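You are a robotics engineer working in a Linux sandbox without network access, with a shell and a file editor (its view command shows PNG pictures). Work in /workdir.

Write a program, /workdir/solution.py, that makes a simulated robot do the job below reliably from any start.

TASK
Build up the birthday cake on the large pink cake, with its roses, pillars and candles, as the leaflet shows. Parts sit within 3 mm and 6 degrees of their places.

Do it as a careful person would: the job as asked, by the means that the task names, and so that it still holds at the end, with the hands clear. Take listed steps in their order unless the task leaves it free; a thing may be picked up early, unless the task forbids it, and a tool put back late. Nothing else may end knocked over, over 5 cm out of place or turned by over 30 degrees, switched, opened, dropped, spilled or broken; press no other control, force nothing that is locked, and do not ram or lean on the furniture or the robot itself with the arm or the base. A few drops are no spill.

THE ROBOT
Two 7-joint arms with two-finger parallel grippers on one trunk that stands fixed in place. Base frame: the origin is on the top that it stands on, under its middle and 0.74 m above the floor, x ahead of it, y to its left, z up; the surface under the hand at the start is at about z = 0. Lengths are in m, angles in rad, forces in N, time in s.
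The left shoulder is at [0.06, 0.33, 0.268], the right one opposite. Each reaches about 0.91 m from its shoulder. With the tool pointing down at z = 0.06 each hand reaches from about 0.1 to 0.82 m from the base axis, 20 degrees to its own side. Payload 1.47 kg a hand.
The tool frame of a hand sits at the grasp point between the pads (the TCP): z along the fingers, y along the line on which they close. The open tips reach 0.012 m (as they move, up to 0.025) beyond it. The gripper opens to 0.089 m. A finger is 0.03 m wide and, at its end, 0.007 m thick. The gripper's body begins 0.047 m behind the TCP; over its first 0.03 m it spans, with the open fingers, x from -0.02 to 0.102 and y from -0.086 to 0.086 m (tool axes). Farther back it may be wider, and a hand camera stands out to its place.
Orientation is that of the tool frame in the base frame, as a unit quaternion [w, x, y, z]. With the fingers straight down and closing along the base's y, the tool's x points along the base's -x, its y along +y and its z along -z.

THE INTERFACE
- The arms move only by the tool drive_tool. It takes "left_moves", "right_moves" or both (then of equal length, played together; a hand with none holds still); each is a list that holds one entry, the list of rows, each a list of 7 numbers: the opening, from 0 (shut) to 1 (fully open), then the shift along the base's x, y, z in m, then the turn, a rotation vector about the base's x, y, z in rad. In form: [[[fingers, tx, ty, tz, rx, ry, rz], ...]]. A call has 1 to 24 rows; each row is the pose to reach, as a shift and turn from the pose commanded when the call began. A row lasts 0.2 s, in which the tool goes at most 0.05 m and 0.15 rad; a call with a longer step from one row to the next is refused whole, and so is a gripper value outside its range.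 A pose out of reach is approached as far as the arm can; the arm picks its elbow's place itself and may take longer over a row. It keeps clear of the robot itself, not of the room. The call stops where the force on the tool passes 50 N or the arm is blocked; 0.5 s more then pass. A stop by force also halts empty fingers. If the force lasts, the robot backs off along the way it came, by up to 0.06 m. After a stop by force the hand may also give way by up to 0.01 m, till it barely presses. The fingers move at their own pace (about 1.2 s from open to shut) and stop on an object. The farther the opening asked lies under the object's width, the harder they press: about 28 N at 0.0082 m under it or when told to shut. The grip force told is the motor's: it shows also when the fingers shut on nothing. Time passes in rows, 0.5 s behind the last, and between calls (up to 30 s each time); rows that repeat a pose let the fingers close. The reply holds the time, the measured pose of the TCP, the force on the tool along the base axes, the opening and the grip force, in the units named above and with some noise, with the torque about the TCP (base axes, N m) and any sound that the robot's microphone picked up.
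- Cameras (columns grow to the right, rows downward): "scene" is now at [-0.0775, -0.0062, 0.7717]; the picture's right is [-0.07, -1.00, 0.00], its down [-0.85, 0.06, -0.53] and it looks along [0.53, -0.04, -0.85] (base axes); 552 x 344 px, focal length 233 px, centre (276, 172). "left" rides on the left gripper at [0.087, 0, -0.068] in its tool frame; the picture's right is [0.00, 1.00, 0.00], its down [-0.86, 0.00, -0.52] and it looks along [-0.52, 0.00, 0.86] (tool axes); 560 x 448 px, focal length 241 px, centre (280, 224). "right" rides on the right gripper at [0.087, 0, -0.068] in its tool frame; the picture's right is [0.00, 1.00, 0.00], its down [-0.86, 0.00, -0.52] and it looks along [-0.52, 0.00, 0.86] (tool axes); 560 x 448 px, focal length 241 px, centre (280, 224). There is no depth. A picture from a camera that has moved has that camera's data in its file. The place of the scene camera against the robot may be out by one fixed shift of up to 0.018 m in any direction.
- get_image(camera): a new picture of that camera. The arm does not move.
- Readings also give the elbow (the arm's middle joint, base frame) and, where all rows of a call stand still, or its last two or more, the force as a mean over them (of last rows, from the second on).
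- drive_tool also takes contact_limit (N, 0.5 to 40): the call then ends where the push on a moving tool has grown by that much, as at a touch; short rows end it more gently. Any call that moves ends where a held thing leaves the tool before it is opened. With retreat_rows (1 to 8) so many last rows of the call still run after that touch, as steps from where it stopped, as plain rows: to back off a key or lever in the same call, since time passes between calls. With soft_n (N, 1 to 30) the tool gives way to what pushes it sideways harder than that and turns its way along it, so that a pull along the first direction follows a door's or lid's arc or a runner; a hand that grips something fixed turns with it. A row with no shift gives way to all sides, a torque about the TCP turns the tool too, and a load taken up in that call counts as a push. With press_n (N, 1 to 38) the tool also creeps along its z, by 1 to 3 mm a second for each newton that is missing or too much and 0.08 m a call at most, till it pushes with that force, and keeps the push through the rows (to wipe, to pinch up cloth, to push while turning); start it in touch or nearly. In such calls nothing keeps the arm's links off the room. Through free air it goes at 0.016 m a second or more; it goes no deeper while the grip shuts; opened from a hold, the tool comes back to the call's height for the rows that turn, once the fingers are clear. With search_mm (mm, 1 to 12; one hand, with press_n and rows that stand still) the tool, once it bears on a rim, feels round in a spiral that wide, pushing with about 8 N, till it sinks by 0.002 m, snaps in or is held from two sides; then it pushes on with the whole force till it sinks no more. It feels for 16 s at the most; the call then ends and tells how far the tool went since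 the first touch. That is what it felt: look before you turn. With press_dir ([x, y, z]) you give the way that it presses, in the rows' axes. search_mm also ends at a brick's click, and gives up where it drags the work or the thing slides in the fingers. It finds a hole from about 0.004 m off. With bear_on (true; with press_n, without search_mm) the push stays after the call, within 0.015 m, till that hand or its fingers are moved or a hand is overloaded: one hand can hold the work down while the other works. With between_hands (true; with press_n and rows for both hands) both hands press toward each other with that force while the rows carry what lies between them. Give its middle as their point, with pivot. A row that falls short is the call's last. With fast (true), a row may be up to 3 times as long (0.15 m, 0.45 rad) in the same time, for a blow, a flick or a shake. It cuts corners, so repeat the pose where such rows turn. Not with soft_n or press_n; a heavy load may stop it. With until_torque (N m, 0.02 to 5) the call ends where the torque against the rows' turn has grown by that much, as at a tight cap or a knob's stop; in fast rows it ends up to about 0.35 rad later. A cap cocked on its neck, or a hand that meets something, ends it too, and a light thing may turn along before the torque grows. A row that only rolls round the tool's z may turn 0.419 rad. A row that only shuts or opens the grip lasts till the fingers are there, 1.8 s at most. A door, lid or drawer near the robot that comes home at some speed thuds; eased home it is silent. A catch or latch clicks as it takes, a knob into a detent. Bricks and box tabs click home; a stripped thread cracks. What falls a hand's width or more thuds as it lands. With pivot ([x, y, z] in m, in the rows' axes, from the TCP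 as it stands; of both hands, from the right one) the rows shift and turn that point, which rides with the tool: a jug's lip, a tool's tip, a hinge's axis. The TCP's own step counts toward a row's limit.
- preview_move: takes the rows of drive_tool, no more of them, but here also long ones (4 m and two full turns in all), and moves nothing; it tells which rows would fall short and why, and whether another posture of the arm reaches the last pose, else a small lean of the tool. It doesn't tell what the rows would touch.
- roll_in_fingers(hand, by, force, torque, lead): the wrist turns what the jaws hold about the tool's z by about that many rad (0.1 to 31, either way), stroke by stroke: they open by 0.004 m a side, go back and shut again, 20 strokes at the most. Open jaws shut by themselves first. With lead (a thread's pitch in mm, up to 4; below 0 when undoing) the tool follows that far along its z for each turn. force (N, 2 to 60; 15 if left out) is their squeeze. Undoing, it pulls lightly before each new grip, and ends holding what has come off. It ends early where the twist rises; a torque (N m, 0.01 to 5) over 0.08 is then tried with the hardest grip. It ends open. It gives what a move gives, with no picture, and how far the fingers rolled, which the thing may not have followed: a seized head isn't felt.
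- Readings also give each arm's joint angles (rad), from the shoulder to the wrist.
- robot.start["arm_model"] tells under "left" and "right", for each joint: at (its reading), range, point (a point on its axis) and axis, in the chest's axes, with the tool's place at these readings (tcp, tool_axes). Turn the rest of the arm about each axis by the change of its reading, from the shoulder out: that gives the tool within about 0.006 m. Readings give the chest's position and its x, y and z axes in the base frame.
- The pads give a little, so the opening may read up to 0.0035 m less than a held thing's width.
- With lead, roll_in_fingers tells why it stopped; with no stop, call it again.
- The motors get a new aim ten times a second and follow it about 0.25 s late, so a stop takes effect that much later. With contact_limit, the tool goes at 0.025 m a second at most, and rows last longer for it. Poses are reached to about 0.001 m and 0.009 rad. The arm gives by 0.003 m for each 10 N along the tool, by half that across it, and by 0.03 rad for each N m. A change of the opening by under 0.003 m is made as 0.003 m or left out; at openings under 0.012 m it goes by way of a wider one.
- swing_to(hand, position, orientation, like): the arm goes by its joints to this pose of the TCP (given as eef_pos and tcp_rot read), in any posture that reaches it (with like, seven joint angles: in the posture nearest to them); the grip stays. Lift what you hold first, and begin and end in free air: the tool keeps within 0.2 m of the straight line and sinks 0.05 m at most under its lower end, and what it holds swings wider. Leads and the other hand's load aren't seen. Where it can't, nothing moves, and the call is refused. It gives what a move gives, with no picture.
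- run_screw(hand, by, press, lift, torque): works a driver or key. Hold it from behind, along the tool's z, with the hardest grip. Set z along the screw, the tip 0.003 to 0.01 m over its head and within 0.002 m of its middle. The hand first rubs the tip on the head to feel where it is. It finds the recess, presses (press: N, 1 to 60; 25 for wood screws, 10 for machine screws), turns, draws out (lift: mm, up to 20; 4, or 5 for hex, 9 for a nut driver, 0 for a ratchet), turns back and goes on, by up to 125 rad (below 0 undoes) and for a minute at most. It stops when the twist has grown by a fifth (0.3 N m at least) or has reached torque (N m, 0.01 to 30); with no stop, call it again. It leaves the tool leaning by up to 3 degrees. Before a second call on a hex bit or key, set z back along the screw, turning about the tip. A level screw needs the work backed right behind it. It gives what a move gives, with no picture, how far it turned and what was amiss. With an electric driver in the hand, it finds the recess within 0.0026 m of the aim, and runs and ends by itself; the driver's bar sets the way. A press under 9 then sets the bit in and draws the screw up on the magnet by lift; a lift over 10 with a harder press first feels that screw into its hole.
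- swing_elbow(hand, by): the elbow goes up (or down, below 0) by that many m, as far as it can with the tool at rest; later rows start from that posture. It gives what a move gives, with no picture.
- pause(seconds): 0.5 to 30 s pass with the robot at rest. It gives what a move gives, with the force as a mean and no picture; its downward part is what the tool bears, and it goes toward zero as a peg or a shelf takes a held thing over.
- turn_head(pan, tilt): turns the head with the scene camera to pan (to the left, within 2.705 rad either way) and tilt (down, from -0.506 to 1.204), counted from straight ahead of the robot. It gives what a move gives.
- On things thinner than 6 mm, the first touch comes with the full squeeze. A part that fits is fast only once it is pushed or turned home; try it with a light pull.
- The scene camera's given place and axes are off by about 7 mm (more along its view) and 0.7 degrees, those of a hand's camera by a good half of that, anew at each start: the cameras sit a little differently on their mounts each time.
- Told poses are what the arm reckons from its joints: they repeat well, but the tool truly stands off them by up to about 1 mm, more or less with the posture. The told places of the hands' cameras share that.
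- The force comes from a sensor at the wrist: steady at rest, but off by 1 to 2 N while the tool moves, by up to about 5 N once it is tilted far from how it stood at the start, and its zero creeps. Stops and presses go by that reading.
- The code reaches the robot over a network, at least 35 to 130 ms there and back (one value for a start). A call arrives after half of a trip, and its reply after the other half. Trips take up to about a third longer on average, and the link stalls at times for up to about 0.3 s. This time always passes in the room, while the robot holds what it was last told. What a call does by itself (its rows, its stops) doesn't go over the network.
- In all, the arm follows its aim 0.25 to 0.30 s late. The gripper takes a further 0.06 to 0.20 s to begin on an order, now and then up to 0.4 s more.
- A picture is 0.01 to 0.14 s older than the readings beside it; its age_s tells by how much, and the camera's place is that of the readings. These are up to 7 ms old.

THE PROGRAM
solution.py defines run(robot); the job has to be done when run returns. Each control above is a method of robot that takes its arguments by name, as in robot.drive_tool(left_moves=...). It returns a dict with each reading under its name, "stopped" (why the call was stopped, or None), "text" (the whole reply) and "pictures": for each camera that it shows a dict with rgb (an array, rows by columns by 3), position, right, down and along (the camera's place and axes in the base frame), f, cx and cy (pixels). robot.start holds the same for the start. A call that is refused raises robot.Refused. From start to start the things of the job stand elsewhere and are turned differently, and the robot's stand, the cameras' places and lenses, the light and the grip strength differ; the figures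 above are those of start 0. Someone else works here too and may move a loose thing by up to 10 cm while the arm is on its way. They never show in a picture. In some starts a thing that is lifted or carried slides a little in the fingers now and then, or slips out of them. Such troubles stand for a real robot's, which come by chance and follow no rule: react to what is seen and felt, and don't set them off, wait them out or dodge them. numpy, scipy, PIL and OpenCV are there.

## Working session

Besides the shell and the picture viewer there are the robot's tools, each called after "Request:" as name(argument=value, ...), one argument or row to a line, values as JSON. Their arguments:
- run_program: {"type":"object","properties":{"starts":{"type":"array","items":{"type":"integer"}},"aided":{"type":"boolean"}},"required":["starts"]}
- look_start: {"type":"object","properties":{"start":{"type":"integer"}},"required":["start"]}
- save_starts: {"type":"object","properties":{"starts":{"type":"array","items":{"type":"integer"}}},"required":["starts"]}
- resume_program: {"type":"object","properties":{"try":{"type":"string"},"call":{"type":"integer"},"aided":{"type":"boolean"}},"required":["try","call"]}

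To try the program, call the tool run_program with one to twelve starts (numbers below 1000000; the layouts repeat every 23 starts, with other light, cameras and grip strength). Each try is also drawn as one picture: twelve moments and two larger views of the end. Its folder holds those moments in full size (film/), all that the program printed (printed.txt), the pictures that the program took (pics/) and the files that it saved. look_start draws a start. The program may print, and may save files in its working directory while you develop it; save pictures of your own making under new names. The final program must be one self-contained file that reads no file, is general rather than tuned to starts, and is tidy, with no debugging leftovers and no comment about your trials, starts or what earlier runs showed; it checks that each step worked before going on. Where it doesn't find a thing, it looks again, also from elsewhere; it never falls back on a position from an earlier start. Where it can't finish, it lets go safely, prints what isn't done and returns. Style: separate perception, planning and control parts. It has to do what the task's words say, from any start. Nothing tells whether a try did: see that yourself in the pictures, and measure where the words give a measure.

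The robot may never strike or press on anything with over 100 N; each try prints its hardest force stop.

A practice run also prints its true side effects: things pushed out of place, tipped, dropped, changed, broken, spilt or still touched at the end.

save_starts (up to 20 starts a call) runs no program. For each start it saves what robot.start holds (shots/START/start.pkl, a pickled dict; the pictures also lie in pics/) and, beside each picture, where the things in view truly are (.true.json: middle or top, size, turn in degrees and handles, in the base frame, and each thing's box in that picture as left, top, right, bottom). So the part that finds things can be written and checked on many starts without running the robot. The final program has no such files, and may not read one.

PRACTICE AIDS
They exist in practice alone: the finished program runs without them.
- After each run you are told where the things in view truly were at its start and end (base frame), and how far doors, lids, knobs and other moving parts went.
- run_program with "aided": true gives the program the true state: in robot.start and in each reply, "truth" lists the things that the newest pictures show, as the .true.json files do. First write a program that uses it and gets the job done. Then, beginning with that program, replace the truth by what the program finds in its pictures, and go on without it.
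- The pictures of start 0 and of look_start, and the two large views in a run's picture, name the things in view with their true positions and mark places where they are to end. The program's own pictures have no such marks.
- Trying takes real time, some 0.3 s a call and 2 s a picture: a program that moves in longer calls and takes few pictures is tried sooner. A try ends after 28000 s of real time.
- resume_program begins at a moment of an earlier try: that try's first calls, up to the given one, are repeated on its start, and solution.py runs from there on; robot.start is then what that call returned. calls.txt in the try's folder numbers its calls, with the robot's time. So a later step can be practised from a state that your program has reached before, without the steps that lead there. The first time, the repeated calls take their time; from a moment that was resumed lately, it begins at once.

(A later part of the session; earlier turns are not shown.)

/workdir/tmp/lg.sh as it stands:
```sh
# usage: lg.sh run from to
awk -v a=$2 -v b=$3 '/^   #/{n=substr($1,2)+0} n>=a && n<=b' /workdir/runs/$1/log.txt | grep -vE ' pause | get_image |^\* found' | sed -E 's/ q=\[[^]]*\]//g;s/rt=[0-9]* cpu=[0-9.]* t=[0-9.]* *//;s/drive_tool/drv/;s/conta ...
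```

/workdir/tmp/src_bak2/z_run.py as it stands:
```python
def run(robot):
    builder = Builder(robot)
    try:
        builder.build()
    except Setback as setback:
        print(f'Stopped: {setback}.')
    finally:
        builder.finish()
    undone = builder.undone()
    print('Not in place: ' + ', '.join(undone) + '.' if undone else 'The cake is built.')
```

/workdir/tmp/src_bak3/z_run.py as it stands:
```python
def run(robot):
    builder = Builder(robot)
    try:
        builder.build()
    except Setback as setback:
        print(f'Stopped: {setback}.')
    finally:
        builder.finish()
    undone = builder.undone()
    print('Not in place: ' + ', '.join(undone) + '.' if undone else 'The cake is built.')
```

```bash
cd /workdir && cat src/u_job.py src/z_run.py
```

```text
# ======================================================================================
# Control: the job
# ======================================================================================

FAIR_COST, DETOUR_COST, PATIENCE = 8.0, 4.5, 12
TOUCH, PUSH, PULL = 3.0, 6.5, 14.0


class Builder:
    """Brings the parts into their seats, one after the other."""

    def __init__(self, robot):
        self.world = World()
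        self.planner = Planner(robot.start, self.world)
        self.handling = Handling(self.planner)
        self.arms = Arms(robot, self.planner)
        self.scout = Scout(self.arms)
        self.close_views, self.detours = {}, collections.Counter()
        self.held, self.fumbles = None, 0

    def build(self):
        """Takes the leaflet's steps in order. The roses, which stay within reach, are checked again at the end."""
        for attempts_left in (2, 1, 0):
            try:
                self.scout.survey()
                break
            except Setback:
                if not attempts_left:
                    raise
                self.arms.park()
        for seats in self.scout.seats + self.scout.seats[:1]:
            self.complete(seats)
            if len(seats) > 1:
                with contextlib.suppress(NoWay):
                    self.scout.review(seats)
                self.complete(seats)

    def finish(self):
        """Puts down whatever is still in a hand, and takes the hands away from the work."""
        for _ in range(3):
            with contextlib.suppress(Setback):
                if self.held:
                    self.lay_down([])
        with contextlib.suppress(Setback):
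            self.arms.park()

    def undone(self):
        """The names of the parts that are not in their places."""
        if not self.scout.seats:
            return ['all parts']
        return [seat.shape.name for seats in self.scout.seats for seat in seats if not seat.part]

    def complete(self, seats):
        """Works till the seats of one step are filled, and sorts out what goes wrong on the way."""
        trouble, in_vain = None, 0
        while free := [seat for seat in seats if not seat.part]:
            if in_vain > PATIENCE:
                raise trouble or Setback(f'a {free[0].shape.name} would not go into its place')
            self.handling.whim = 0.1 * max(in_vain - 1, 0)
            try:
                if trouble:
                    self.recover(trouble)
                trouble = None
                self.advance(free)
            except Setback as setback:
                trouble = setback
            in_vain = 0 if any(seat.part for seat in free) else in_vain + 1

    def recover(self, trouble):
        """Finds out again what the trouble has put in doubt."""
        self.close_views.clear()
        if self.held:
            self.fumbles += 1
            self.feel()
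        if isinstance(trouble, NoWay):
            self.arms.park()
        elif isinstance(trouble, Lost) and trouble.shape in PARTS:
            self.scout.search(trouble.shape, trouble.spot)
        elif isinstance(trouble, Lost):
            self.scout.search_cake(trouble.shape)

    def advance(self, seats):
        """Takes one step toward filling the seats: seats a part, or brings it to where it is easier to take."""
        if self.held:
            hand, thing, hold = self.held
            put = self.insertion(seats, thing, hand, hold[None], np.zeros(1)) if self.fumbles < 3 else None
        elif seats[0].shape is SMALL_CAKE:
            return self.mount(seats[0])
        else:
            thing, pick, put = self.choose(seats)
            if seat := self.seat_under(thing, seats):
                return self.confirm(thing, seat)
            if pick is None:
                return self.shove(thing)
            self.take(thing, pick)
        if put is None:
            return self.lay_down(seats)
        return self.insert(min(seats, key=lambda seat: norm((put.tool @ put.hold - seat.pose)[:3, 3])), put)

    def mount(self, seat):
        """Sets the small cake on the spike, once there is room for the hands on both sides of it."""
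        scout, small = self.scout, self.scout.small
        if scout.lacking(HOLDER):
            scout.search(HOLDER, small.top)
        scout.check_spike(seat)
        scout.locate(small, 20 * MM)
        plan = plan_cradle(self.handling, small, seat)
        if plan is None:
            return self.clear_stand(seat)
        if not Bearer(self.arms, small, plan).mount():
            raise Setback('the small cake did not get onto the spike')
        scout.locate(small, 8 * MM, 12 * MM)
        if norm(small.top - seat.pose[:3, 3]) > 4 * MM:
            raise Setback('the small cake does not sit on the plate')
        seat.part = small
        return None

    def clear_stand(self, seat):
        """Takes away a loose part that keeps the hands from the small cake."""
        small = self.scout.small
        near = sorted(self.scout.loose(HOLDER) + self.scout.loose(CANDLE), key=lambda thing: small.distance(thing.middle))
        thing = next((thing for i, thing in enumerate(near) if plan_cradle(self.handling, small, seat, near[:i + 1])), None)
        if thing is None:
            raise Setback('no way to take the small cake')
        self.close_views[thing] = self.scout.inspect(thing)
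        detour = self.handling.paired(thing, functools.partial(self.laying, thing), False)
        if detour is None:
            return self.shove(thing)
        self.take(thing, detour[0])
        return self.lay_down([])

    @staticmethod
    def seat_under(thing, seats):
        """The seat in which a part stands already, or None."""
        for seat in seats:
            miss = thing.top - seat.pose[:3, 3]
            if seat.shape is thing.shape and thing.axis[2] < -0.99 and norm(miss[:2]) < 3 * MM and miss[2] < seat.shape.entry - 4 * MM:
                return seat
        return None

    def choose(self, seats):
        """The part to take next, and its pick and insertion if it has any. Awkward parts go first, while there is most room."""
        shapes = dict.fromkeys(seat.shape for seat in seats)
        plans, parts = [], [thing for shape in shapes for thing in self.scout.loose(shape)]
        for thing in sorted(parts, key=lambda thing: -thing.axis[2]):
            if thing not in self.close_views:
                self.close_views[thing] = self.scout.inspect(thing)
            if self.seat_under(thing, seats):
                return thing, None, None
            direct = self.handling.paired(thing, functools.partial(self.insertion, seats, thing), True)
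            if direct:
                plans.append((direct[1].cost, thing, *direct))
            toll = DETOUR_COST * (1 + self.detours[thing])
            if not direct or direct[1].cost > toll + 1:
                detour = self.handling.paired(thing, functools.partial(self.laying, thing), False)
                if detour:
                    plans.append((detour[1].cost + toll, thing, detour[0], None))
            if any(plan[0] < FAIR_COST for plan in plans):
                break
        if plans:
            return min(plans, key=lambda plan: plan[0])[1:]
        if len(parts) < len(seats):
            raise Lost(next(seat.shape for seat in seats if self.scout.lacking(seat.shape)), seats[0].mouth)
        return min(parts, key=lambda thing: self.detours[thing]), None, None

    def insertion(self, seats, thing, hand, holds, costs):
        return self.handling.insertion(hand, thing, holds, costs, [seat for seat in seats if seat.shape is thing.shape])

    def layings(self, thing, hand, holds, costs, count):
        return self.handling.layings(hand, thing, holds, costs, self.handling.free_spots(hand, self.scout.board, thing), count)

    def laying(self, thing, hand, holds, costs):
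        return next(iter(self.layings(thing, hand, holds, costs, 1)), None)

    def serves(self, put, thing, seats):
        """Whether a part that this move has laid down can then be taken straight to a seat."""
        pose = put.tool @ put.hold
        floor = level_under(pose[:3, 3], [self.world.mat()])
        lying = Thing(thing.shape, frame(axes_along(pose[:3, 2] * [1, 1, 0], UP), pose[:3, 3] * [1, 1, 0] + UP * (floor + thing.shape.radius)))
        self.world.add(lying)
        plan = self.handling.paired(lying, functools.partial(self.insertion, seats, lying), True)
        self.world.items.remove(lying)
        return plan is not None and plan[1].cost < FAIR_COST

    def shove(self, thing):
        """Gets a part out of a corner: pushes it from behind if there is room for that, else drags it by its top."""
        self.detours[thing] += 1
        plans = {on_top: move for on_top in (False, True) if (move := self.handling.shoving(thing, on_top))}
        if not plans:
            raise Setback(f'no way to take a {thing.name}')
        on_top, move = min(plans.items(), key=lambda plan: plan[1].cost)
        arms, hand, shift = self.arms, move.hand, (move.tool @ move.hold - thing.pose)[:3, 3]
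        self.handling.shunned.append(move.tool)
        del self.close_views[thing]
        arms.grip(hand, move.opening)
        arms.go(hand, shifted(move.tool, UP * LIFT), move.joints)
        arms.slide(hand, shifted(move.tool, UP * (8 if on_top else 22) * MM), 12 * MM, 1)
        touched = arms.slide(hand, shifted(move.tool, -UP * 5 * MM * on_top), 1.5 * MM, 1, contact_limit=TOUCH)
        start = arms.pose(hand)
        if on_top:
            arms.slide(hand, shifted(start, shift), 4 * MM, 1, press_n=5, press_dir=[0, 0, -1], contact_limit=PULL)
        elif not touched:
            arms.slide(hand, shifted(move.tool, shift), 4 * MM, 1, contact_limit=PUSH)
        thing.place(shifted(thing.pose, (arms.pose(hand) - start)[:3, 3] * [1, 1, 0]))
        arms.slide(hand, shifted(arms.pose(hand), UP * LIFT), 10 * MM)

    def take(self, thing, pick):
        """Closes in on the part, looks once more, pinches it and lifts it."""
        arms, hand, views, before = self.arms, pick.hand, self.close_views.pop(thing), thing.pose
        arms.grip(hand, pick.opening)
        arms.go(hand, drawn_back(pick.tool, STAND_OFF), pick.joints)
        self.scout.check(thing, views + [arms.picture(hand)])
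        tool = self.handling.eased(hand, thing.pose @ inverse(before) @ pick.tool, pick)
        arms.slide(hand, drawn_back(tool, 22 * MM), rests=1)
        arms.slide(hand, tool, 4 * MM, 2, contact_limit=TOUCH + 1)
        barred = norm(arms.pose(hand)[:3, 3] - tool[:3, 3]) > 4 * MM
        if barred or arms.grip(hand, 0.0) < 2.5 * MM:
            self.handling.shunned.append(tool)
            arms.grip(hand, pick.opening)
            arms.slide(hand, drawn_back(tool, STAND_OFF))
            raise Setback(f'the fingers {"did not get to" if barred else "missed"} a {thing.name}')
        self.world.items.remove(thing)
        self.note_hold(hand, thing, pinched(inverse(arms.pose(hand)) @ thing.pose, thing.shape))
        arms.slide(hand, shifted(arms.pose(hand), UP * 15 * MM), 5 * MM, contact_limit=PULL)
        arms.slide(hand, shifted(tool, UP * LIFT), 15 * MM)
        self.feel()

    def note_hold(self, hand, thing, hold):
        self.held = (hand, thing, hold)
        self.arms.load[hand] = thing.shape.balls(hold)

    def forget_hold(self):
        self.arms.load[self.held[0]], self.held, self.fumbles = np.zeros((0, 4)), None, 0

    def feel(self):
        """Makes sure that the part is still between the fingers."""
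        hand, thing, _ = self.held
        self.arms.rest()
        if self.arms.opening(hand) < 2.5 * MM:
            self.forget_hold()
            raise Lost(thing.shape, self.arms.pose(hand)[:3, 3])

    def let_go(self, opening, rise):
        hand, thing, hold = self.held
        tool = self.arms.pose(hand)
        self.arms.grip(hand, opening)
        self.forget_hold()
        self.world.add(thing).place(tool @ hold)
        self.arms.slide(hand, shifted(self.arms.pose(hand), UP * 15 * MM), 5 * MM)
        self.arms.slide(hand, shifted(tool, UP * rise))

    def lay_down(self, seats):
        """Lays the held part on a free spot, if possible so that it is easy to take to one of the seats."""
        hand, thing, hold = self.held
        puts = self.layings(thing, hand, hold[None], np.zeros(1), 10)
        if not puts:
            raise Setback(f'no place to lay down a {thing.name}')
        meant = thing.shape is not PLATE and any(seat.shape is thing.shape for seat in seats)
        put = next((put for put in puts if meant and self.serves(put, thing, seats)), puts[0])
        self.arms.go(hand, shifted(put.tool, UP * LIFT), put.joints)
        self.feel()
        self.arms.slide(hand, shifted(put.tool, UP * 15 * MM))
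        self.arms.slide(hand, shifted(put.tool, -UP * MM), 2 * MM, 1, contact_limit=TOUCH)
        self.let_go(put.opening, LIFT)
        self.detours[thing] += 1

    def measure_hold(self, seat, put, trust, sides):
        """Looks at the held part over its seat and corrects the hold; returns the part's pose."""
        arms, (hand, thing, hold) = self.arms, self.held
        thing.place(arms.pose(hand) @ hold)
        views = self.scout.register(self.scout.watch(hand, thing, seat, put.joints, sides), seat, thing.solids)
        pose = fit_held(thing.shape, [view.past(self.world.solids()) for view in views], thing.pose,
                        arms.pose(hand), self.planner.random, trust)
        self.note_hold(hand, thing, inverse(arms.pose(hand)) @ pose)
        return pose

    def align(self, seat, put, trust, sides):
        """Hovers over the seat till it is known how the part lies in the hand; returns the move that fits that, or None."""
        arms, (hand, thing, _), entry = self.arms, self.held, seat.shape.entry
        for _ in range(4):
            hover = shifted(put.tool, UP * (entry + HOVER - (put.tool @ put.hold - seat.pose)[2, 3]))
            if norm((arms.pose(hand) - hover)[:3, 3]) > 0.03 or np.abs(arms.joints(hand) - put.joints[1]).max() > 0.45:
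                arms.go(hand, shifted(put.tool, UP * (entry + LIFT)), put.joints)
            arms.slide(hand, hover, 12 * MM, 1)
            self.feel()
            pose = self.measure_hold(seat, put, trust, sides)
            put = self.handling.insertion(hand, thing, self.held[2][None], np.zeros(1), [seat], pose)
            if put is None or (steps_between(arms.pose(hand), put.tool, 1, 0.09) == 1 and norm((pose - seat.pose)[:2, 3]) < 5 * MM):
                break
        return put

    def feel_in(self, seat, put, count, span):
        """Lowers the held part into the seat's mouth, trying beside the aim if it bears on the rim; tells whether it went in.

        Once its tapered tip is past the rim, it gets a firmer push.
        """
        arms, hand, entry = self.arms, put.hand, seat.shape.entry
        mouth = shifted(put.tool, UP * (entry - (put.tool @ put.hold - seat.pose)[2, 3]))
        for probe in probes(seat, put.tool, count, span):
            arms.slide(hand, shifted(probe @ mouth, UP * 4 * MM), 6 * MM, 2)
            arms.slide(hand, shifted(probe @ mouth, UP * 3 * MM), 1 * MM, 2)
            idle = arms.force(hand)[2]
            for limit in (TOUCH, PUSH - 1.5):
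                stopped = arms.slide(hand, shifted(probe @ mouth, -UP * min(0.6 * entry, 8 * MM)), 0.8 * MM, 2, contact_limit=limit)
                if not stopped and arms.force(hand)[2] - idle < limit / 2:
                    return True
                if (mouth - arms.pose(hand))[2, 3] < 3.5 * MM:
                    break
            arms.slide(hand, shifted(arms.pose(hand), UP * 8 * MM), 4 * MM)
        return False

    def insert(self, seat, put):
        """Brings the held part over its seat, feels it in and pushes it home."""
        hand, thing, hold = self.held
        if thing.shape is PLATE:
            self.note_hold(hand, thing, self.scout.find_feet(hand, hold))
            put = self.insertion([seat], thing, hand, self.held[2][None], np.zeros(1))
        for trust, sides, count, span in ((0.11, 1, 2, 2 * MM), (0.02, 2, 6, 2 * MM), (0.02, 2, 8, 3.5 * MM)):
            put = put and self.align(seat, put, trust, sides)
            if put and self.feel_in(seat, put, count, span):
                self.arms.press(hand, put.tool[2, 3], PUSH)
                self.let_go(put.opening, seat.shape.entry + LIFT)
                return self.confirm(thing, seat)
        self.arms.slide(hand, shifted(self.arms.pose(hand), UP * LIFT))
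        return self.lay_down([seat])

    def confirm(self, thing, seat):
        """Checks that the part stands in its seat, and pushes it down while it stands proud."""
        self.close_views.pop(thing, None)
        for _ in range(3):
            height = self.scout.gauge(thing, seat)
            if height < 1.8 * MM:
                seat.part = thing
                return thing.place(seat.pose)
            thing.place(shifted(seat.pose, UP * height))
            tamp = self.seat_under(thing, [seat]) and self.handling.tamping(thing, seat)
            if not tamp:
                break
            self.arms.grip(tamp.hand, 0.0)
            self.arms.go(tamp.hand, shifted(tamp.tool, UP * LIFT), tamp.joints)
            self.arms.slide(tamp.hand, shifted(tamp.tool, UP * (height + 3 * MM)), 12 * MM, 1)
            self.arms.press(tamp.hand, tamp.tool[2, 3], PUSH)
            self.arms.slide(tamp.hand, shifted(tamp.tool, UP * LIFT))
        raise Setback(f'a {thing.name} does not go home')


def run(robot):
    builder = Builder(robot)
    try:
        builder.build()
    except Exception as error:
        print(f'Stopped: {error}.')
    builder.finish()
    undone = builder.undone()
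    print('Not in place: ' + ', '.join(undone) + '.' if undone else 'The cake is built.')
```

```bash
cd /workdir && bash tmp/lg.sh 022_start32 825 1010 170 | head -170
```

```text
 #825 drv left n=4 d=[ 0.1 -0.2 -1.2] p=[0.4632, -0.0006, 0.2695] F=[0.32, -0.66, -0.56] w=0.0088
 #826 drv cl=3.0 left n=16 d=[ 0.1 -0.1 -10.4] p=[0.4633, -0.0005, 0.2586] F=[0.42, -0.49, -0.5] w=0.0088
 #827 drv cl=6.5 left n=5 d=[ 0. 0. -4.3] p=[0.4635, -0.0013, 0.255] F=[0.12, -0.99, 1.02] w=0.0088
 #828 drv cl=4.98 left n=3 d=[ 0. 0. -0.7] p=[0.4635, -0.0013, 0.2549] F=[0.18, -0.93, 1.93] w=0.0088
 #829 drv cl=4.07 left n=3 d=[ 0. 0. -0.6] p=[0.4634, -0.0009, 0.2544] F=[-0.06, -0.65, 2.86] w=0.0088
 #830 drv left n=1 d=[0. 0. 1.5] p=[0.4636, -0.0006, 0.255] F=[0.3, -0.9, 1.2] w=0.0088
* pressed, short 0.1
 #831 drv left n=1 d=[0. 0. 0.] p=[0.4635, -0.0005, 0.2545] F=[0.39, -0.73, 0.0] w=0.0176
 #832 drv left n=4 d=[ 0. 0. 15.] p=[0.4632, -0.0004, 0.2695] F=[0.3, -0.8, -0.7] w=0.0176
 #833 drv left n=2 d=[ 0.4 -0.2 42.5] p=[0.4635, -0.0009, 0.312] F=[0.3, -0.6, -0.8] w=0.0176
* offset left 835 [ 0. -0.4 0.2] 0.26 0.7 d=0.19 el=63
* offset right 836 [-0.4 0.1 -0.1] 0.4 1.03 d=0.15 el=40
* height -1.2 0.26
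* SEATED candle at [ 0.464 -0.001 0.228] err [ 0.2 -1.3 -0.6] tilt 0/0
== STATE 836 candle 2 t=1303.8 rt=2696
* inspect candle at [0.287 0.306 0.038] err [-176.5 305.8 -190.8] tilt 0/0
 #837 sw left p=[0.4375, 0.0478, 0.296] F=[0.4, -0.5, -0.6] w=0.0176
 #838 sw left p=[0.2917, 0.2096, 0.0925] F=[0.6, -0.6, -0.3] w=0.0176
 #841 sw left p=[0.3101, 0.2978, 0.1186] F=[0.1, -0.9, -0.5] w=0.0176
 #844 sw left p=[0.2844, 0.299, 0.1295] F=[0.3, -0.7, -0.7] w=0.0176
 #845 sw left p=[0.2944, 0.2901, 0.1206] F=[0.2, -0.6, -0.6] w=0.0176
 #848 sw left p=[0.2695, 0.3372, 0.1199] F=[0.2, -0.8, -0.6] w=0.0176
 #849 sw left p=[0.2883, 0.3672, 0.0895] F=[0.3, -0.9, -0.6] w=0.0176
!! TROUBLE Lost a candle is missing
 #852 sw left p=[0.2969, 0.2993, 0.2501] F=[0.4, -0.7, -0.7] w=0.0176
 #855 sw left p=[0.2918, 0.3888, 0.1983] F=[0.2, -1.0, -0.8] w=0.0176
 #858 sw left p=[0.2407, 0.2588, 0.1797] F=[0.3, -0.8, -0.6] w=0.0176
 #861 sw left p=[0.4207, 0.334, 0.189] F=[0.3, -0.7, -0.7] w=0.0176
 #864 sw left p=[0.3045, 0.1742, 0.2399] F=[0.3, -0.5, -0.7] w=0.0176
 #867 sw left p=[0.394, 0.3585, 0.2962] F=[0.2, -0.7, -0.5] w=0.0176
 #870 sw right p=[0.6852, -0.3011, 0.3471] F=[-0.3, -1.2, 0.4] w=0.0856
 #871 sw right p=[0.5798, -0.3064, 0.2915] F=[-0.5, -0.5, 0.2] w=0.0856
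 #874 sw left p=[0.2651, 0.1768, 0.3043] F=[0.3, -0.7, -0.4] w=0.0176
 #877 sw right p=[0.7381, -0.4563, 0.2611] F=[-0.4, -0.5, 0.5] w=0.0856
 #880 sw right p=[0.7353, -0.1298, 0.2429] F=[-0.4, -0.2, 0.3] w=0.0856
 #883 sw right p=[0.2323, -0.1827, 0.2787] F=[-0.2, -0.3, 0.3] w=0.0856
 #886 sw left p=[0.188, 0.5426, 0.2997] F=[0.2, -0.8, -0.6] w=0.0176
 #889 sw left p=[0.5699, 0.1998, 0.3551] F=[0.3, -0.8, -0.5] w=0.0176
 #892 sw right p=[0.6109, -0.5436, 0.3069] F=[-0.4, -0.3, 0.5] w=0.0856
 #895 sw left p=[0.4699, -0.0307, 0.337] F=[0.3, -0.8, -0.7] w=0.0176
 #898 sw right p=[0.6804, -0.2425, 0.3337] F=[-0.3, -0.5, 0.3] w=0.0856
 #901 sw left p=[0.207, 0.089, 0.3151] F=[0.1, -0.9, -0.3] w=0.0176
 #904 sw left p=[0.2832, 0.4957, 0.2479] F=[0.2, -0.9, -0.6] w=0.0176
 #907 sw right p=[0.4627, -0.486, 0.3401] F=[-0.1, -0.2, 0.3] w=0.0856
 #910 sw left p=[0.4514, 0.1971, 0.2708] F=[0.2, -0.8, -0.6] w=0.0176
 #913 sw left p=[0.2334, 0.2662, 0.2899] F=[0.1, -0.9, -0.6] w=0.0176
== STATE 915 candle 2 t=1434.2 rt=2900
* inspect candle at [0.323 0.272 0.038] err [ 0.8 -0.2 -0.9] tilt 0/0
 #916 sw left p=[0.3178, 0.2855, 0.1209] F=[0.2, -0.8, -1.0] w=0.0176
 #919 sw left p=[0.304, 0.2895, 0.1175] F=[-0.1, -0.5, -0.6] w=0.0176
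 #922 sw left p=[0.3397, 0.2968, 0.1167] F=[0.1, -1.2, -0.5] w=0.0176
 #925 sw left p=[0.3257, 0.2567, 0.1216] F=[0.2, -0.5, -0.5] w=0.0176
* -> at [0.322 0.272 0.038] err [ 0.2 -0.4 -1. ] tilt 0/0 [918, 921, 924, 927]
* plan candle l b0 t0 w24 c0.3 > l b0 t0 w18 c0.4
 #928 drv left n=1 d=[0. 0. 0.] p=[0.3256, 0.2568, 0.1214] F=[0.2, -0.49, -0.52] w=0.0236
 #929 sw left p=[0.3224, 0.2721, 0.1194] F=[0.5, -0.8, -0.4] w=0.0236
* check at [0.322 0.272 0.038] err [ 0.2 -0.4 -1. ] tilt 0/0 931
 #932 drv left n=3 d=[ -0.2 -0.4 -33. ] p=[0.3221, 0.2717, 0.0862] F=[0.3, -0.9, -0.5] w=0.0236
 #933 drv cl=4.0 left n=8 d=[ 0.1 -0.1 -21.9] p=[0.3223, 0.2717, 0.0643] F=[0.36, -0.86, -0.59] w=0.0236
 #934 drv left n=1 d=[0. 0. 0.] p=[0.3223, 0.2717, 0.0642] F=[0.3, -0.87, -0.53] w=0.0088
 #935 drv cl=14.0 left n=3 d=[ 0. 0. 15.] p=[0.3223, 0.2719, 0.0792] F=[0.1, -0.8, -0.6] w=0.0088
 #936 drv left n=3 d=[-0.1 -0.3 30.1] p=[0.3216, 0.2714, 0.1096] F=[0.2, -1.0, -0.8] w=0.0088
 #938 sw left p=[0.464, 0.0347, 0.3371] F=[0.0, -0.9, -0.8] w=0.0088
 #939 sw left p=[0.464, -0.0613, 0.3117] F=[0.1, -0.9, -0.6] w=0.0088
 #940 drv left n=4 d=[ -0.4 -0. -25. ] p=[0.4628, -0.0608, 0.2867] F=[0.1, -0.7, -0.7] w=0.0088
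 #943 sw right p=[0.4524, -0.2607, 0.3984] F=[-0.6, -0.6, 0.2] w=0.0856
 #944 sw right p=[0.3797, -0.1218, 0.2254] F=[-0.7, -0.7, 0.1] w=0.0856
* offset left 942 [-0. 0.3 0.2] 0.31 0.88 d=0.17 el=59
* offset right 946 [-0.1 0.3 -0.2] 0.47 1.13 d=0.15 el=40
* held at [ 0.462 -0.061 0.262] err [-31.4 -30.1 32.7] tilt 1/0 fit 0.39 moved [-1.2 -0.7 1.1] 0.6
 #947 drv left n=5 d=[ 1.9 0.4 -17.4] p=[0.4656, -0.0606, 0.2692] F=[0.01, -0.78, -0.7] w=0.0088
 #948 drv left n=4 d=[-0.9 0.2 -0.8] p=[0.4649, -0.0603, 0.2681] F=[0.12, -0.75, -0.5] w=0.0088
 #949 drv cl=3.0 left n=15 d=[-0.2 -0.1 -9.9] p=[0.4639, -0.0602, 0.2587] F=[0.1, -0.76, -0.68] w=0.0088
 #950 drv cl=6.5 left n=6 d=[ 0. 0. -5.3] p=[0.4641, -0.0603, 0.2536] F=[0.13, -0.71, 0.48] w=0.0088
* pressed, short 0.2
 #951 drv left n=1 d=[0. 0. 0.] p=[0.464, -0.0602, 0.2534] F=[0.11, -0.63, -0.4] w=0.0176
 #952 drv left n=4 d=[ 0. 0. 15.] p=[0.4639, -0.0602, 0.2684] F=[0.1, -0.7, -0.5] w=0.0176
 #953 drv left n=2 d=[ 0.2 -0.1 42.2] p=[0.4639, -0.0604, 0.31] F=[0.1, -0.8, -0.8] w=0.0176
* offset left 955 [-0.1 0.2 0.1] 0.28 0.83 d=0.19 el=62
* offset right 956 [-0. -0.1 -0. ] 0.43 1.09 d=0.15 el=40
* height -2.0 0.37
* SEATED candle at [ 0.463 -0.061 0.228] err [-29.7 -29.9 0.4] tilt 0/0
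== STATE 956 candle 1 t=1499.6 rt=3002
!! TROUBLE Lost a candle is missing
 #957 sw right p=[0.2777, -0.1008, 0.2172] F=[-0.3, -0.5, 0.4] w=0.0856
 #960 sw left p=[0.4743, 0.1552, 0.421] F=[0.2, -0.8, 0.0] w=0.0176
 #961 sw right p=[0.4494, -0.0856, 0.2646] F=[-0.5, -0.4, 0.1] w=0.0856
 #964 sw left p=[0.4471, 0.0821, 0.2072] F=[0.5, -0.6, -0.5] w=0.0176
 #967 sw right p=[0.4432, -0.1228, 0.2673] F=[-0.3, -0.4, 0.3] w=0.0856
 #968 sw right p=[0.4235, -0.1642, 0.168] F=[-0.2, -0.4, 0.4] w=0.0856
 #971 sw right p=[0.5541, -0.1046, 0.3763] F=[0.0, -0.6, 0.3] w=0.0856
 #972 sw right p=[0.6231, -0.0805, 0.1911] F=[0.5, -0.4, 0.0] w=0.0856
 #975 sw left p=[0.4226, 0.2994, 0.289] F=[0.3, -0.6, -0.6] w=0.0176
 #978 sw right p=[0.7288, -0.2149, 0.3169] F=[-0.2, -0.5, 0.5] w=0.0856
 #981 sw right p=[0.7198, -0.4918, 0.3503] F=[-0.2, -0.2, 0.3] w=0.0856
 #984 sw left p=[0.1611, 0.1034, 0.3483] F=[0.0, -0.8, -0.4] w=0.0176
 #987 sw left p=[0.2666, 0.4453, 0.3113] F=[0.4, -0.7, -0.6] w=0.0176
 #990 sw right p=[0.5767, -0.1914, 0.3054] F=[-0.2, -0.5, 0.3] w=0.0856
 #993 sw left p=[0.415, 0.1829, 0.273] F=[0.0, -0.6, -0.4] w=0.0176
 #996 sw left p=[0.6204, 0.1428, 0.2352] F=[0.1, -0.6, -0.5] w=0.0176
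 #999 sw right p=[0.4029, -0.3405, 0.3315] F=[-0.3, -0.5, 0.3] w=0.0856
 #1002 sw left p=[0.1943, 0.1839, 0.2359] F=[0.1, -0.4, -0.4] w=0.0176
 #1005 sw right p=[0.6747, -0.34, 0.2237] F=[0.0, -0.4, 0.2] w=0.0856
 #1008 sw right p=[0.5376, -0.6271, 0.3619] F=[-0.4, -0.2, 0.3] w=0.0856
```

```bash
cd /workdir && cat src/s_scout.py
```

```text
# ======================================================================================
# Control: looking
# ======================================================================================

PARTS = {PLATE: 1, ROSES['red']: 3, ROSES['yellow']: 3, CANDLE: 4, PILLAR: 4, HOLDER: 4}
NO_FIT, FAINT_FIT, CLEAR_FIT, MARKS_FIT = 0.08, 0.17, 0.28, 0.2
SEARCHED_HALF = np.array([0.56, 0.30])


class Scout:
    """Takes the cameras to where they can see, and keeps the world up to date."""

    def __init__(self, arms):
        self.arms, self.planner, self.world = arms, arms.planner, arms.planner.world
        self.random = self.planner.random
        self.mat = self.board = self.cake = self.small = None
        self.seats, self.phantoms = [], []

    def look_at(self, hands, points, blockers, earlier, ranges, elevations, rival=None):
        """A picture of the points; the other arm stays put if its balls are given as the rival."""
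        arms, eyes = self.arms, [view.eye for view in earlier]
        options = [option for hand in hands
                   for option in self.planner.viewpoints(hand, arms.mounts[hand], points, blockers, eyes, ranges, elevations,
                                                         arms.joints(hand), arms.body(hand), rival)]
        return arms.picture(arms.go_to_any(options, rival is None))

    def sweep(self, centre, half, heights):
        """Yields pictures, without end, that together show a patch of the table from many sides."""
        points = self.cells(centre, half - 0.03, [MAT_TOP], half.min() / 7).reshape(-1, 3)
        points = points[np.min([norm((points - arm.shoulder)[:, :2]) for arm in self.planner.arms.values()], 0) > 0.1]
        tall = [solid for item in self.world.items if item.summit > 0.07 and item not in UNSEEN for solid in item.solids]
        coverage = Coverage(self.planner, self.arms.mounts, points, heights, tall)
        while True:
            options = [coverage.next_views(hand, self.arms.joints(hand), self.arms.body(hand)) for hand in HANDS]
            view = self.arms.picture(self.arms.go_to_any(sum(options, [])))
            coverage.note(view.pose)
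            yield view

    def cells(self, centre, half, heights, step):
        """A grid (x, y, z, 3) of points round a place, lined up with the mat."""
        sides = [np.arange(-extent, extent, step) for extent in half]
        points = transform(frame(self.mat[:3, :3], centre * [1, 1, 0]), grid(*sides, heights))
        return points.reshape(*map(len, sides), len(heights), 3)

    def survey(self):
        """Finds everything on the table, and where the cameras sit on the hands."""
        self.world.reset()
        self.find_table()
        if Box(self.mat, MAT_HALF).distance(UNSEEN[1].centre) < 0.07:
            self.world.items.remove(UNSEEN[1])
        sweep = self.sweep(self.mat[:3, 3], SEARCHED_HALF, (0.34, 0.45))
        views = list(itertools.islice(sweep, 10))
        views += self.calibrate(views, sweep)
        self.find_furniture(views)
        for _ in range(3):
            cells = self.cells(self.board[:3, 3], SEARCHED_HALF, np.arange(1, 14) * 5 * MM, 5 * MM)
            if not sum(self.add_parts(shape, views, cells) for shape in PARTS):
                return
            views += itertools.islice(sweep, 3)

    def find_table(self):
        """Finds the grey mat with the head, which looks round if it does not show."""
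        self.mat, fit = find_mat(View(self.arms.robot.start['pictures']['scene']))
        for pan in (0.0, 0.4, -0.4):
            if fit > 0.3:
                return
            self.arms.park()
            self.arms.robot.turn_head(pan=pan, tilt=1.0)
            self.mat, fit = find_mat(self.arms.picture(None))
        raise Setback('the board was not found')

    def calibrate(self, views, sweep):
        """Finds the large cake and the cameras' mounts, and returns the pictures taken for that."""
        recent, taken = views, []
        for _ in range(3):
            top = find_pink_disc([view.past() for view in recent], self.mat)
            if top is not None:
                fresh = []
                for hand, side in itertools.product(HANDS, (-1, 0, 1)):
                    with contextlib.suppress(NoWay):
                        fresh.append(self.look_down(hand, top, side))
                pose, mounts, agreeing = calibrate([view.past() for view in recent + fresh], top)
                taken += fresh
                if agreeing > 0.75:
                    break
            recent = list(itertools.islice(sweep, 6))
            taken += recent
        else:
            raise Setback('the large cake was not found')
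        self.arms.mounts.update(mounts)
        for view in views + taken:
            view.pose = view.tool @ mounts[view.hand]
        if not first_hole_is_red([view.past() for view in fresh or recent], pose):
            pose = pose @ frame(about(2, np.pi))
        self.cake = self.world.add(Thing(BIG_CAKE, pose))
        return taken

    def look_down(self, hand, target, side):
        """A picture from above and to one side, with the picture's right turned that way."""
        azimuth = azimuth_of(target - self.planner.arms[hand].shoulder) + 1.7 * side
        offsets = grid(*[np.arange(-2, 3) * 0.02] * 2, [0, 0.04, 0.1, 0.16])
        eyes = target + direction(azimuth) * (0.12 if side else 0.03) + UP * 0.25 + offsets
        poses = camera_poses(self.arms.mounts[hand], target, eyes)
        costs = 8 * norm(offsets)[:, None, None] + 2 * angle_between(poses[..., :3, 0], direction(azimuth))
        options = self.planner.choose(hand, poses.reshape(-1, 4, 4), costs.ravel(), self.arms.joints(hand), self.arms.body(hand))
        return self.arms.picture(self.arms.go_to_any(options))

    def find_furniture(self, views):
        """Finds the board, the leaflet and the small cake, and with that frees the arms to go low."""
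        seen = [view.past(self.cake.solids) for view in views]
        self.board, fit = find_board(seen, self.mat)
        if fit < 0.12:
            raise Setback('the racks were not found')
        for hand in HANDS:
            self.arms.casts[hand] = colour_cast([view for view in seen if view.hand == hand], self.board).astype(np.float32)
        for view in views:
            view.tints -= self.arms.casts[view.hand]
        self.world.items.insert(0, board_at(self.board))
        self.add_leaflet(seen)
        stand = transform(self.board, STAND_PLACE[None])[0] * [1, 1, 0] + UP * (STAND_TOP + SMALL_CAKE.length)
        pose, fit = match_holes(seen, SMALL_CAKE, upright(stand), 0.02, np.radians(np.arange(90)))
        self.small = self.world.add(Thing(SMALL_CAKE, pose))
        self.seats = seats_of(self.cake, self.small)
        self.world.items[:] = [item for item in self.world.items if item not in UNSEEN]

    def add_leaflet(self, views):
        """Finds the leaflet roughly, and then exactly with a look at each of its sides."""
        sheet, fit = find_leaflet(views, self.board, self.random)
        if fit < 0.1:
            return
        for side in (-1, 1):
            edge = transform(sheet, SHEET_HALF * grid([0], [side], [-0.6, 0, 0.6]) + [0.02, 0, 0])
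            with contextlib.suppress(NoWay):
                view = self.look_at(HANDS, edge, leaflet_at(sheet).solids, [], [0.3, 0.36, 0.42], [1.0, 1.25, 0.75, 1.5])
                views = views + [view.past(self.cake.solids)]
        sheet, fit = find_leaflet(views, self.board, self.random)
        if fit > 0.15:
            self.world.add(leaflet_at(sheet))

    def add_parts(self, shape, views, cells, least=FAINT_FIT):
        """Adds those parts of a shape that the world lacks and the views show; returns how many it still lacks.

        Places where a close look has already shown nothing are doubted.
        """
        lacking = self.lacking(shape)
        found = find_parts(shape, views, cells, self.world, lacking, self.random) if lacking else []
        found = sorted(((fit - 0.1 * self.doubts(thing), thing) for fit, thing in found), key=lambda entry: -entry[0])[:lacking]
        return lacking - len([self.world.add(thing) for fit, thing in found if fit > least])

    def doubts(self, thing):
        """How often a close look has shown no such part in that place."""
        return sum(phantom.shape is thing.shape and phantom.distance(thing.middle) < 5 * MM for phantom in self.phantoms)

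    def lacking(self, shape):
        return PARTS[shape] - sum(thing.shape is shape for thing in self.world.things())

    def placed(self):
        return [seat for step in self.seats for seat in step if seat.part]

    def loose(self, shape):
        placed = [seat.part for seat in self.placed()]
        return [thing for thing in self.world.things() if thing.shape is shape and thing not in placed]

    def forget(self, thing):
        """Gives up a part that is not where it was thought to be."""
        self.world.items.remove(thing)
        raise Lost(thing.shape, thing.middle)

    def inspect(self, thing):
        """Looks at a loose part from two sides, or more if it shows poorly, and corrects its pose; returns the views."""
        shape, views, fit = thing.shape, [], 0.0
        points = thing.top + np.outer(np.linspace(0, 0.7 * shape.length, 4), thing.axis) + UP * min(shape.radius, 5 * MM)
        cells = self.cells(thing.middle, np.full(2, 0.02 + shape.radius), thing.middle[2] + np.arange(-5, 6) * 4 * MM, 4 * MM)
        while len(views) < 2 or (len(views) < 4 and -NO_FIT < fit < CLEAR_FIT):
            views.append(self.look_at(HANDS, points, self.world.solids([thing]), views, 0.14 + 1.2 * shape.radius + np.array([0, 0.04, 0.09]),
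                                      [0.85 if len(views) < 2 else 0.55, 0.65, 1.1, 1.35]))
            if len(views) > 1:
                found = find_parts(shape, views, cells, self.world.without(thing), 0, self.random, [thing.middle])
                fit, seen = found[0] if found else (-1.0, None)
        if fit < FAINT_FIT:
            self.phantoms.append(thing)
            self.forget(thing)
        thing.place(seen.pose)
        return views

    def check(self, thing, views):
        """Corrects a loose part's pose with the help of the last view. It has to show there, unless it has been found anew."""
        views, platforms = [view.past(self.world.solids([thing])) for view in views], self.world.platforms(thing.middle, 0.08)
        fit = Fitter(thing.shape, views[-1:], self.random, platforms).refine(thing.pose, 1.5 * MM, 0.05, 0.02, rounds=5)[2]
        if fit < NO_FIT and views[-1].sees(thing.middle, thing.shape.radius) and not self.doubts(thing):
            self.phantoms.append(thing)
            self.forget(thing)
        fitter = Fitter(thing.shape, views, self.random, platforms)
        level, plumb = abs(thing.axis[2]) < 1e-6, abs(thing.axis[2]) > 1 - 1e-6
        thing.place(fitter.refine(thing.pose, 1.2 * MM, 0 if plumb else (0 if level else 0.06, 0.06), 0.02)[0])

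    def search(self, shape, spot):
        """Looks for a missing part round the spot, and then all over the table."""
        heights = np.arange(1, max(thing.summit for thing in self.world.things()) / 5 / MM + 6) * 5 * MM
        for centre, half, eye_heights, counts in ((spot, np.full(2, 0.17), (0.24, 0.36), (3, 2)),
                                                  (self.board[:3, 3], SEARCHED_HALF + 0.1, (0.3, 0.45), (8, 4, 4))):
            sweep, views = self.sweep(centre, half, eye_heights), []
            for count in counts:
                views += itertools.islice(sweep, count)
                if not self.add_parts(shape, views, self.cells(centre, half, heights, 5 * MM), 0.25):
                    return

    def landmarks(self, cake, focus, hidden=None):
        """The marks by which a cake is found; one of its holes may be hidden by a part that is not yet noted there."""
        filled = [seat for seat in self.placed() if seat.host is cake and seat.hole is not None]
        holes = sorted(set(range(len(cake.shape.holes))) - {seat.hole for seat in filled} - {hidden})
        return Landmarks(cake, holes, [seat.part for seat in filled], focus)

    def move(self, thing, motion):
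        """Notes that a thing has moved, with all that it carries."""
        thing.place(motion @ thing.pose)
        for seat in self.placed():
            if seat.host is thing:
                self.move(seat.part, motion)

    def register(self, views, seat, held=(), hidden=None):
        """Corrects the place of the seat's cake and the views so that both agree about the seat; returns the views."""
        marks, solids, views = self.landmarks(seat.host, seat.mouth, hidden), self.world.solids() + list(held), list(views)
        found = {i: marks.offset(view.past(solids, 11 * MM)) for i, view in enumerate(views) if unit(view.eye - seat.mouth)[2] > 0.33}
        offsets = {i: offset for i, (offset, fit, _) in found.items() if fit > MARKS_FIT}
        if not offsets:
            if any(fit < MARKS_FIT / 2 and shown > 0.8 for _, fit, shown in found.values()):
                raise Lost(seat.host.shape, seat.host.top)
            return views
        shift = common_shift([views[i] for i in offsets], np.array(list(offsets.values())), seat.mouth)
        self.move(seat.host, frame(origin=shift))
        for i, offset in offsets.items():
            sight = unit(seat.mouth - views[i].eye)
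            views[i] = views[i].moved(shift - sight * (shift @ sight) - offset)
        return views

    def views_round(self, thing, ranges, elevations):
        """Two pictures of a thing's top from different sides."""
        points, views = thing.top + UP * MM + 0.6 * thing.shape.radii[0] * circle(4), []
        for _ in range(2):
            views.append(self.look_at(HANDS, points, self.world.solids([thing]), views, ranges, elevations))
        return views

    def locate(self, cake, span, rise=0.0):
        """Corrects a cake's pose by its marks; it may be off by that much sideways and upward."""
        views = self.views_round(cake, 1.5 * cake.shape.radius + np.array([0.06, 0.1, 0.15]), [0.85, 1.05, 0.7])
        marks = self.landmarks(cake, cake.top)
        views = [view.past(self.world.solids([cake, *marks.parts])) for view in views]
        motion, fit = marks.motion(views, span, np.pi / 4, rise, self.random)
        if fit < MARKS_FIT:
            raise Lost(cake.shape, cake.top)
        self.move(cake, motion)

    def search_cake(self, shape):
        """Looks for a cake that is not where it was."""
        if shape is SMALL_CAKE:
            return self.locate(self.small, 40 * MM)
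        views = itertools.islice(self.sweep(self.cake.top, np.full(2, 0.2), (0.36, 0.45)), 4)
        top = find_pink_disc([view.past() for view in views], self.mat)
        if top is not None:
            self.move(self.cake, frame(origin=(top - self.cake.top) * [1, 1, 0]))
        return self.locate(self.cake, 20 * MM)

    def check_spike(self, seat):
        """Makes sure that the large cake still bears the plate's spike under the small cake's seat."""
        plate = next(other.part for other in self.placed() if other.shape is PLATE)
        self.register(self.views_round(plate, [0.22, 0.26, 0.3], [0.7, 0.9]), seat)

    def gauge(self, part, seat):
        """How far a part that has been left in a seat is from home."""
        cameras = {hand: self.arms.pose(hand) @ self.arms.mounts[hand] for hand in HANDS}
        views = [self.arms.picture(hand) for hand, camera in cameras.items()
                 if norm(seat.mouth - camera[:3, 3]) < 0.3 and angle_between(seat.mouth - camera[:3, 3], camera[:3, 2]) < 0.75]
        for attempt in range(3):
            if attempt or not views:
                views = [self.look_at(HANDS, part.top[None] + UP * MM, self.world.solids([part]), views, [0.16, 0.2, 0.25], [0.6, 0.8])]
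            views = self.register(views, seat, hidden=seat.hole)
            height, fit = height_over_seat([view.past(self.world.solids([part])) for view in views], seat)
            if fit > FAINT_FIT:
                return height
        return self.forget(part)

    def review(self, seats):
        """Looks over filled seats; one whose part does not show in it counts as free again."""
        views = []
        while seats and len(views) < 4:
            tops = np.array([seat.part.top + UP * MM for seat in seats])
            views.append(self.look_at(HANDS, tops, self.world.solids(), views, [0.2, 0.25, 0.3], [0.75, 0.6, 0.95]))
            found = [height_over_seat([views[-1].past(self.world.solids([seat.part]))], seat) for seat in seats]
            seats = [seat for seat, (height, fit) in zip(seats, found) if fit < FAINT_FIT or height > 4 * MM]
        for seat in seats:
            seat.part = None

    def watch(self, hand, thing, seat, track, sides):
        """Pictures of a thing held over its seat: one from its hand, and some from the other.

        `track` lists the postures that the hand is about to take.
        """
        ends = thing.top + np.outer(thing.shape.length - np.array([0, 5, 12, 22]) * MM, thing.axis)
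        points = np.vstack([seat.mouth + UP * MM + 3 * MM * circle(3), ends])
        if thing.shape is PLATE:
            points = transform(thing.pose, FEET * [1.3, 1.3, 0.8])
        ranges = np.array([0.14, 0.17, 0.21, 0.27]) + (0.04 if thing.shape is PLATE else 0)
        return self.look_across(hand, points, [self.arms.picture(hand)], ranges, [0.6, 0.45, 0.8], track, sides)

    def look_across(self, hand, points, views, ranges, elevations, track, sides):
        """Adds to the views some from the other hand, as far as it finds room beside this one."""
        arms, views = self.arms, list(views)
        blockers = self.world.solids() + self.planner.arms[hand].solids(arms.joints(hand), arms.pose(hand), arms.opening(hand))
        rival = self.planner.occupied(hand, np.vstack([*track, arms.joints(hand)]), arms.body(hand))
        for _ in range(sides):
            with contextlib.suppress(NoWay):
                views.append(self.look_at([OTHER[hand]], points, blockers, views, ranges, elevations, rival))
        return views

    def find_feet(self, hand, hold):
        """Holds the plate up, where the other hand can see its feet from the side; returns the hold turned to match them."""
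        arms, outward = self.arms, np.array([1, np.sign(self.planner.arms[hand].shoulder[1]), 1])
        for middle in np.array([[0.48, 0.08, 0.31], [0.52, 0.0, 0.36], [0.45, 0.16, 0.4]]) * outward:
            offsets = grid(*[[-0.04, 0, 0.04]] * 2, [0, 0.04])
            tools = upright(middle + offsets)[:, None] @ spins(12) @ inverse(hold)
            costs = 10 * norm(offsets)[:, None] - tools[..., 1, 0] * outward[1]
            arms.go_to_any(self.planner.choose(hand, tools.reshape(-1, 4, 4), costs.ravel(), arms.joints(hand), arms.body(hand)))
            plate = arms.pose(hand) @ hold
            views = self.look_across(hand, transform(plate, FEET + UP * 4 * MM), [], [0.18, 0.21, 0.25], [-0.03, -0.1], [], 2)
            if views:
                pose, fit = turn_to_feet([view.past() for view in views], plate)
                if fit > FAINT_FIT:
                    return hold @ inverse(plate) @ pose
        raise Setback("the plate's feet do not show")
```

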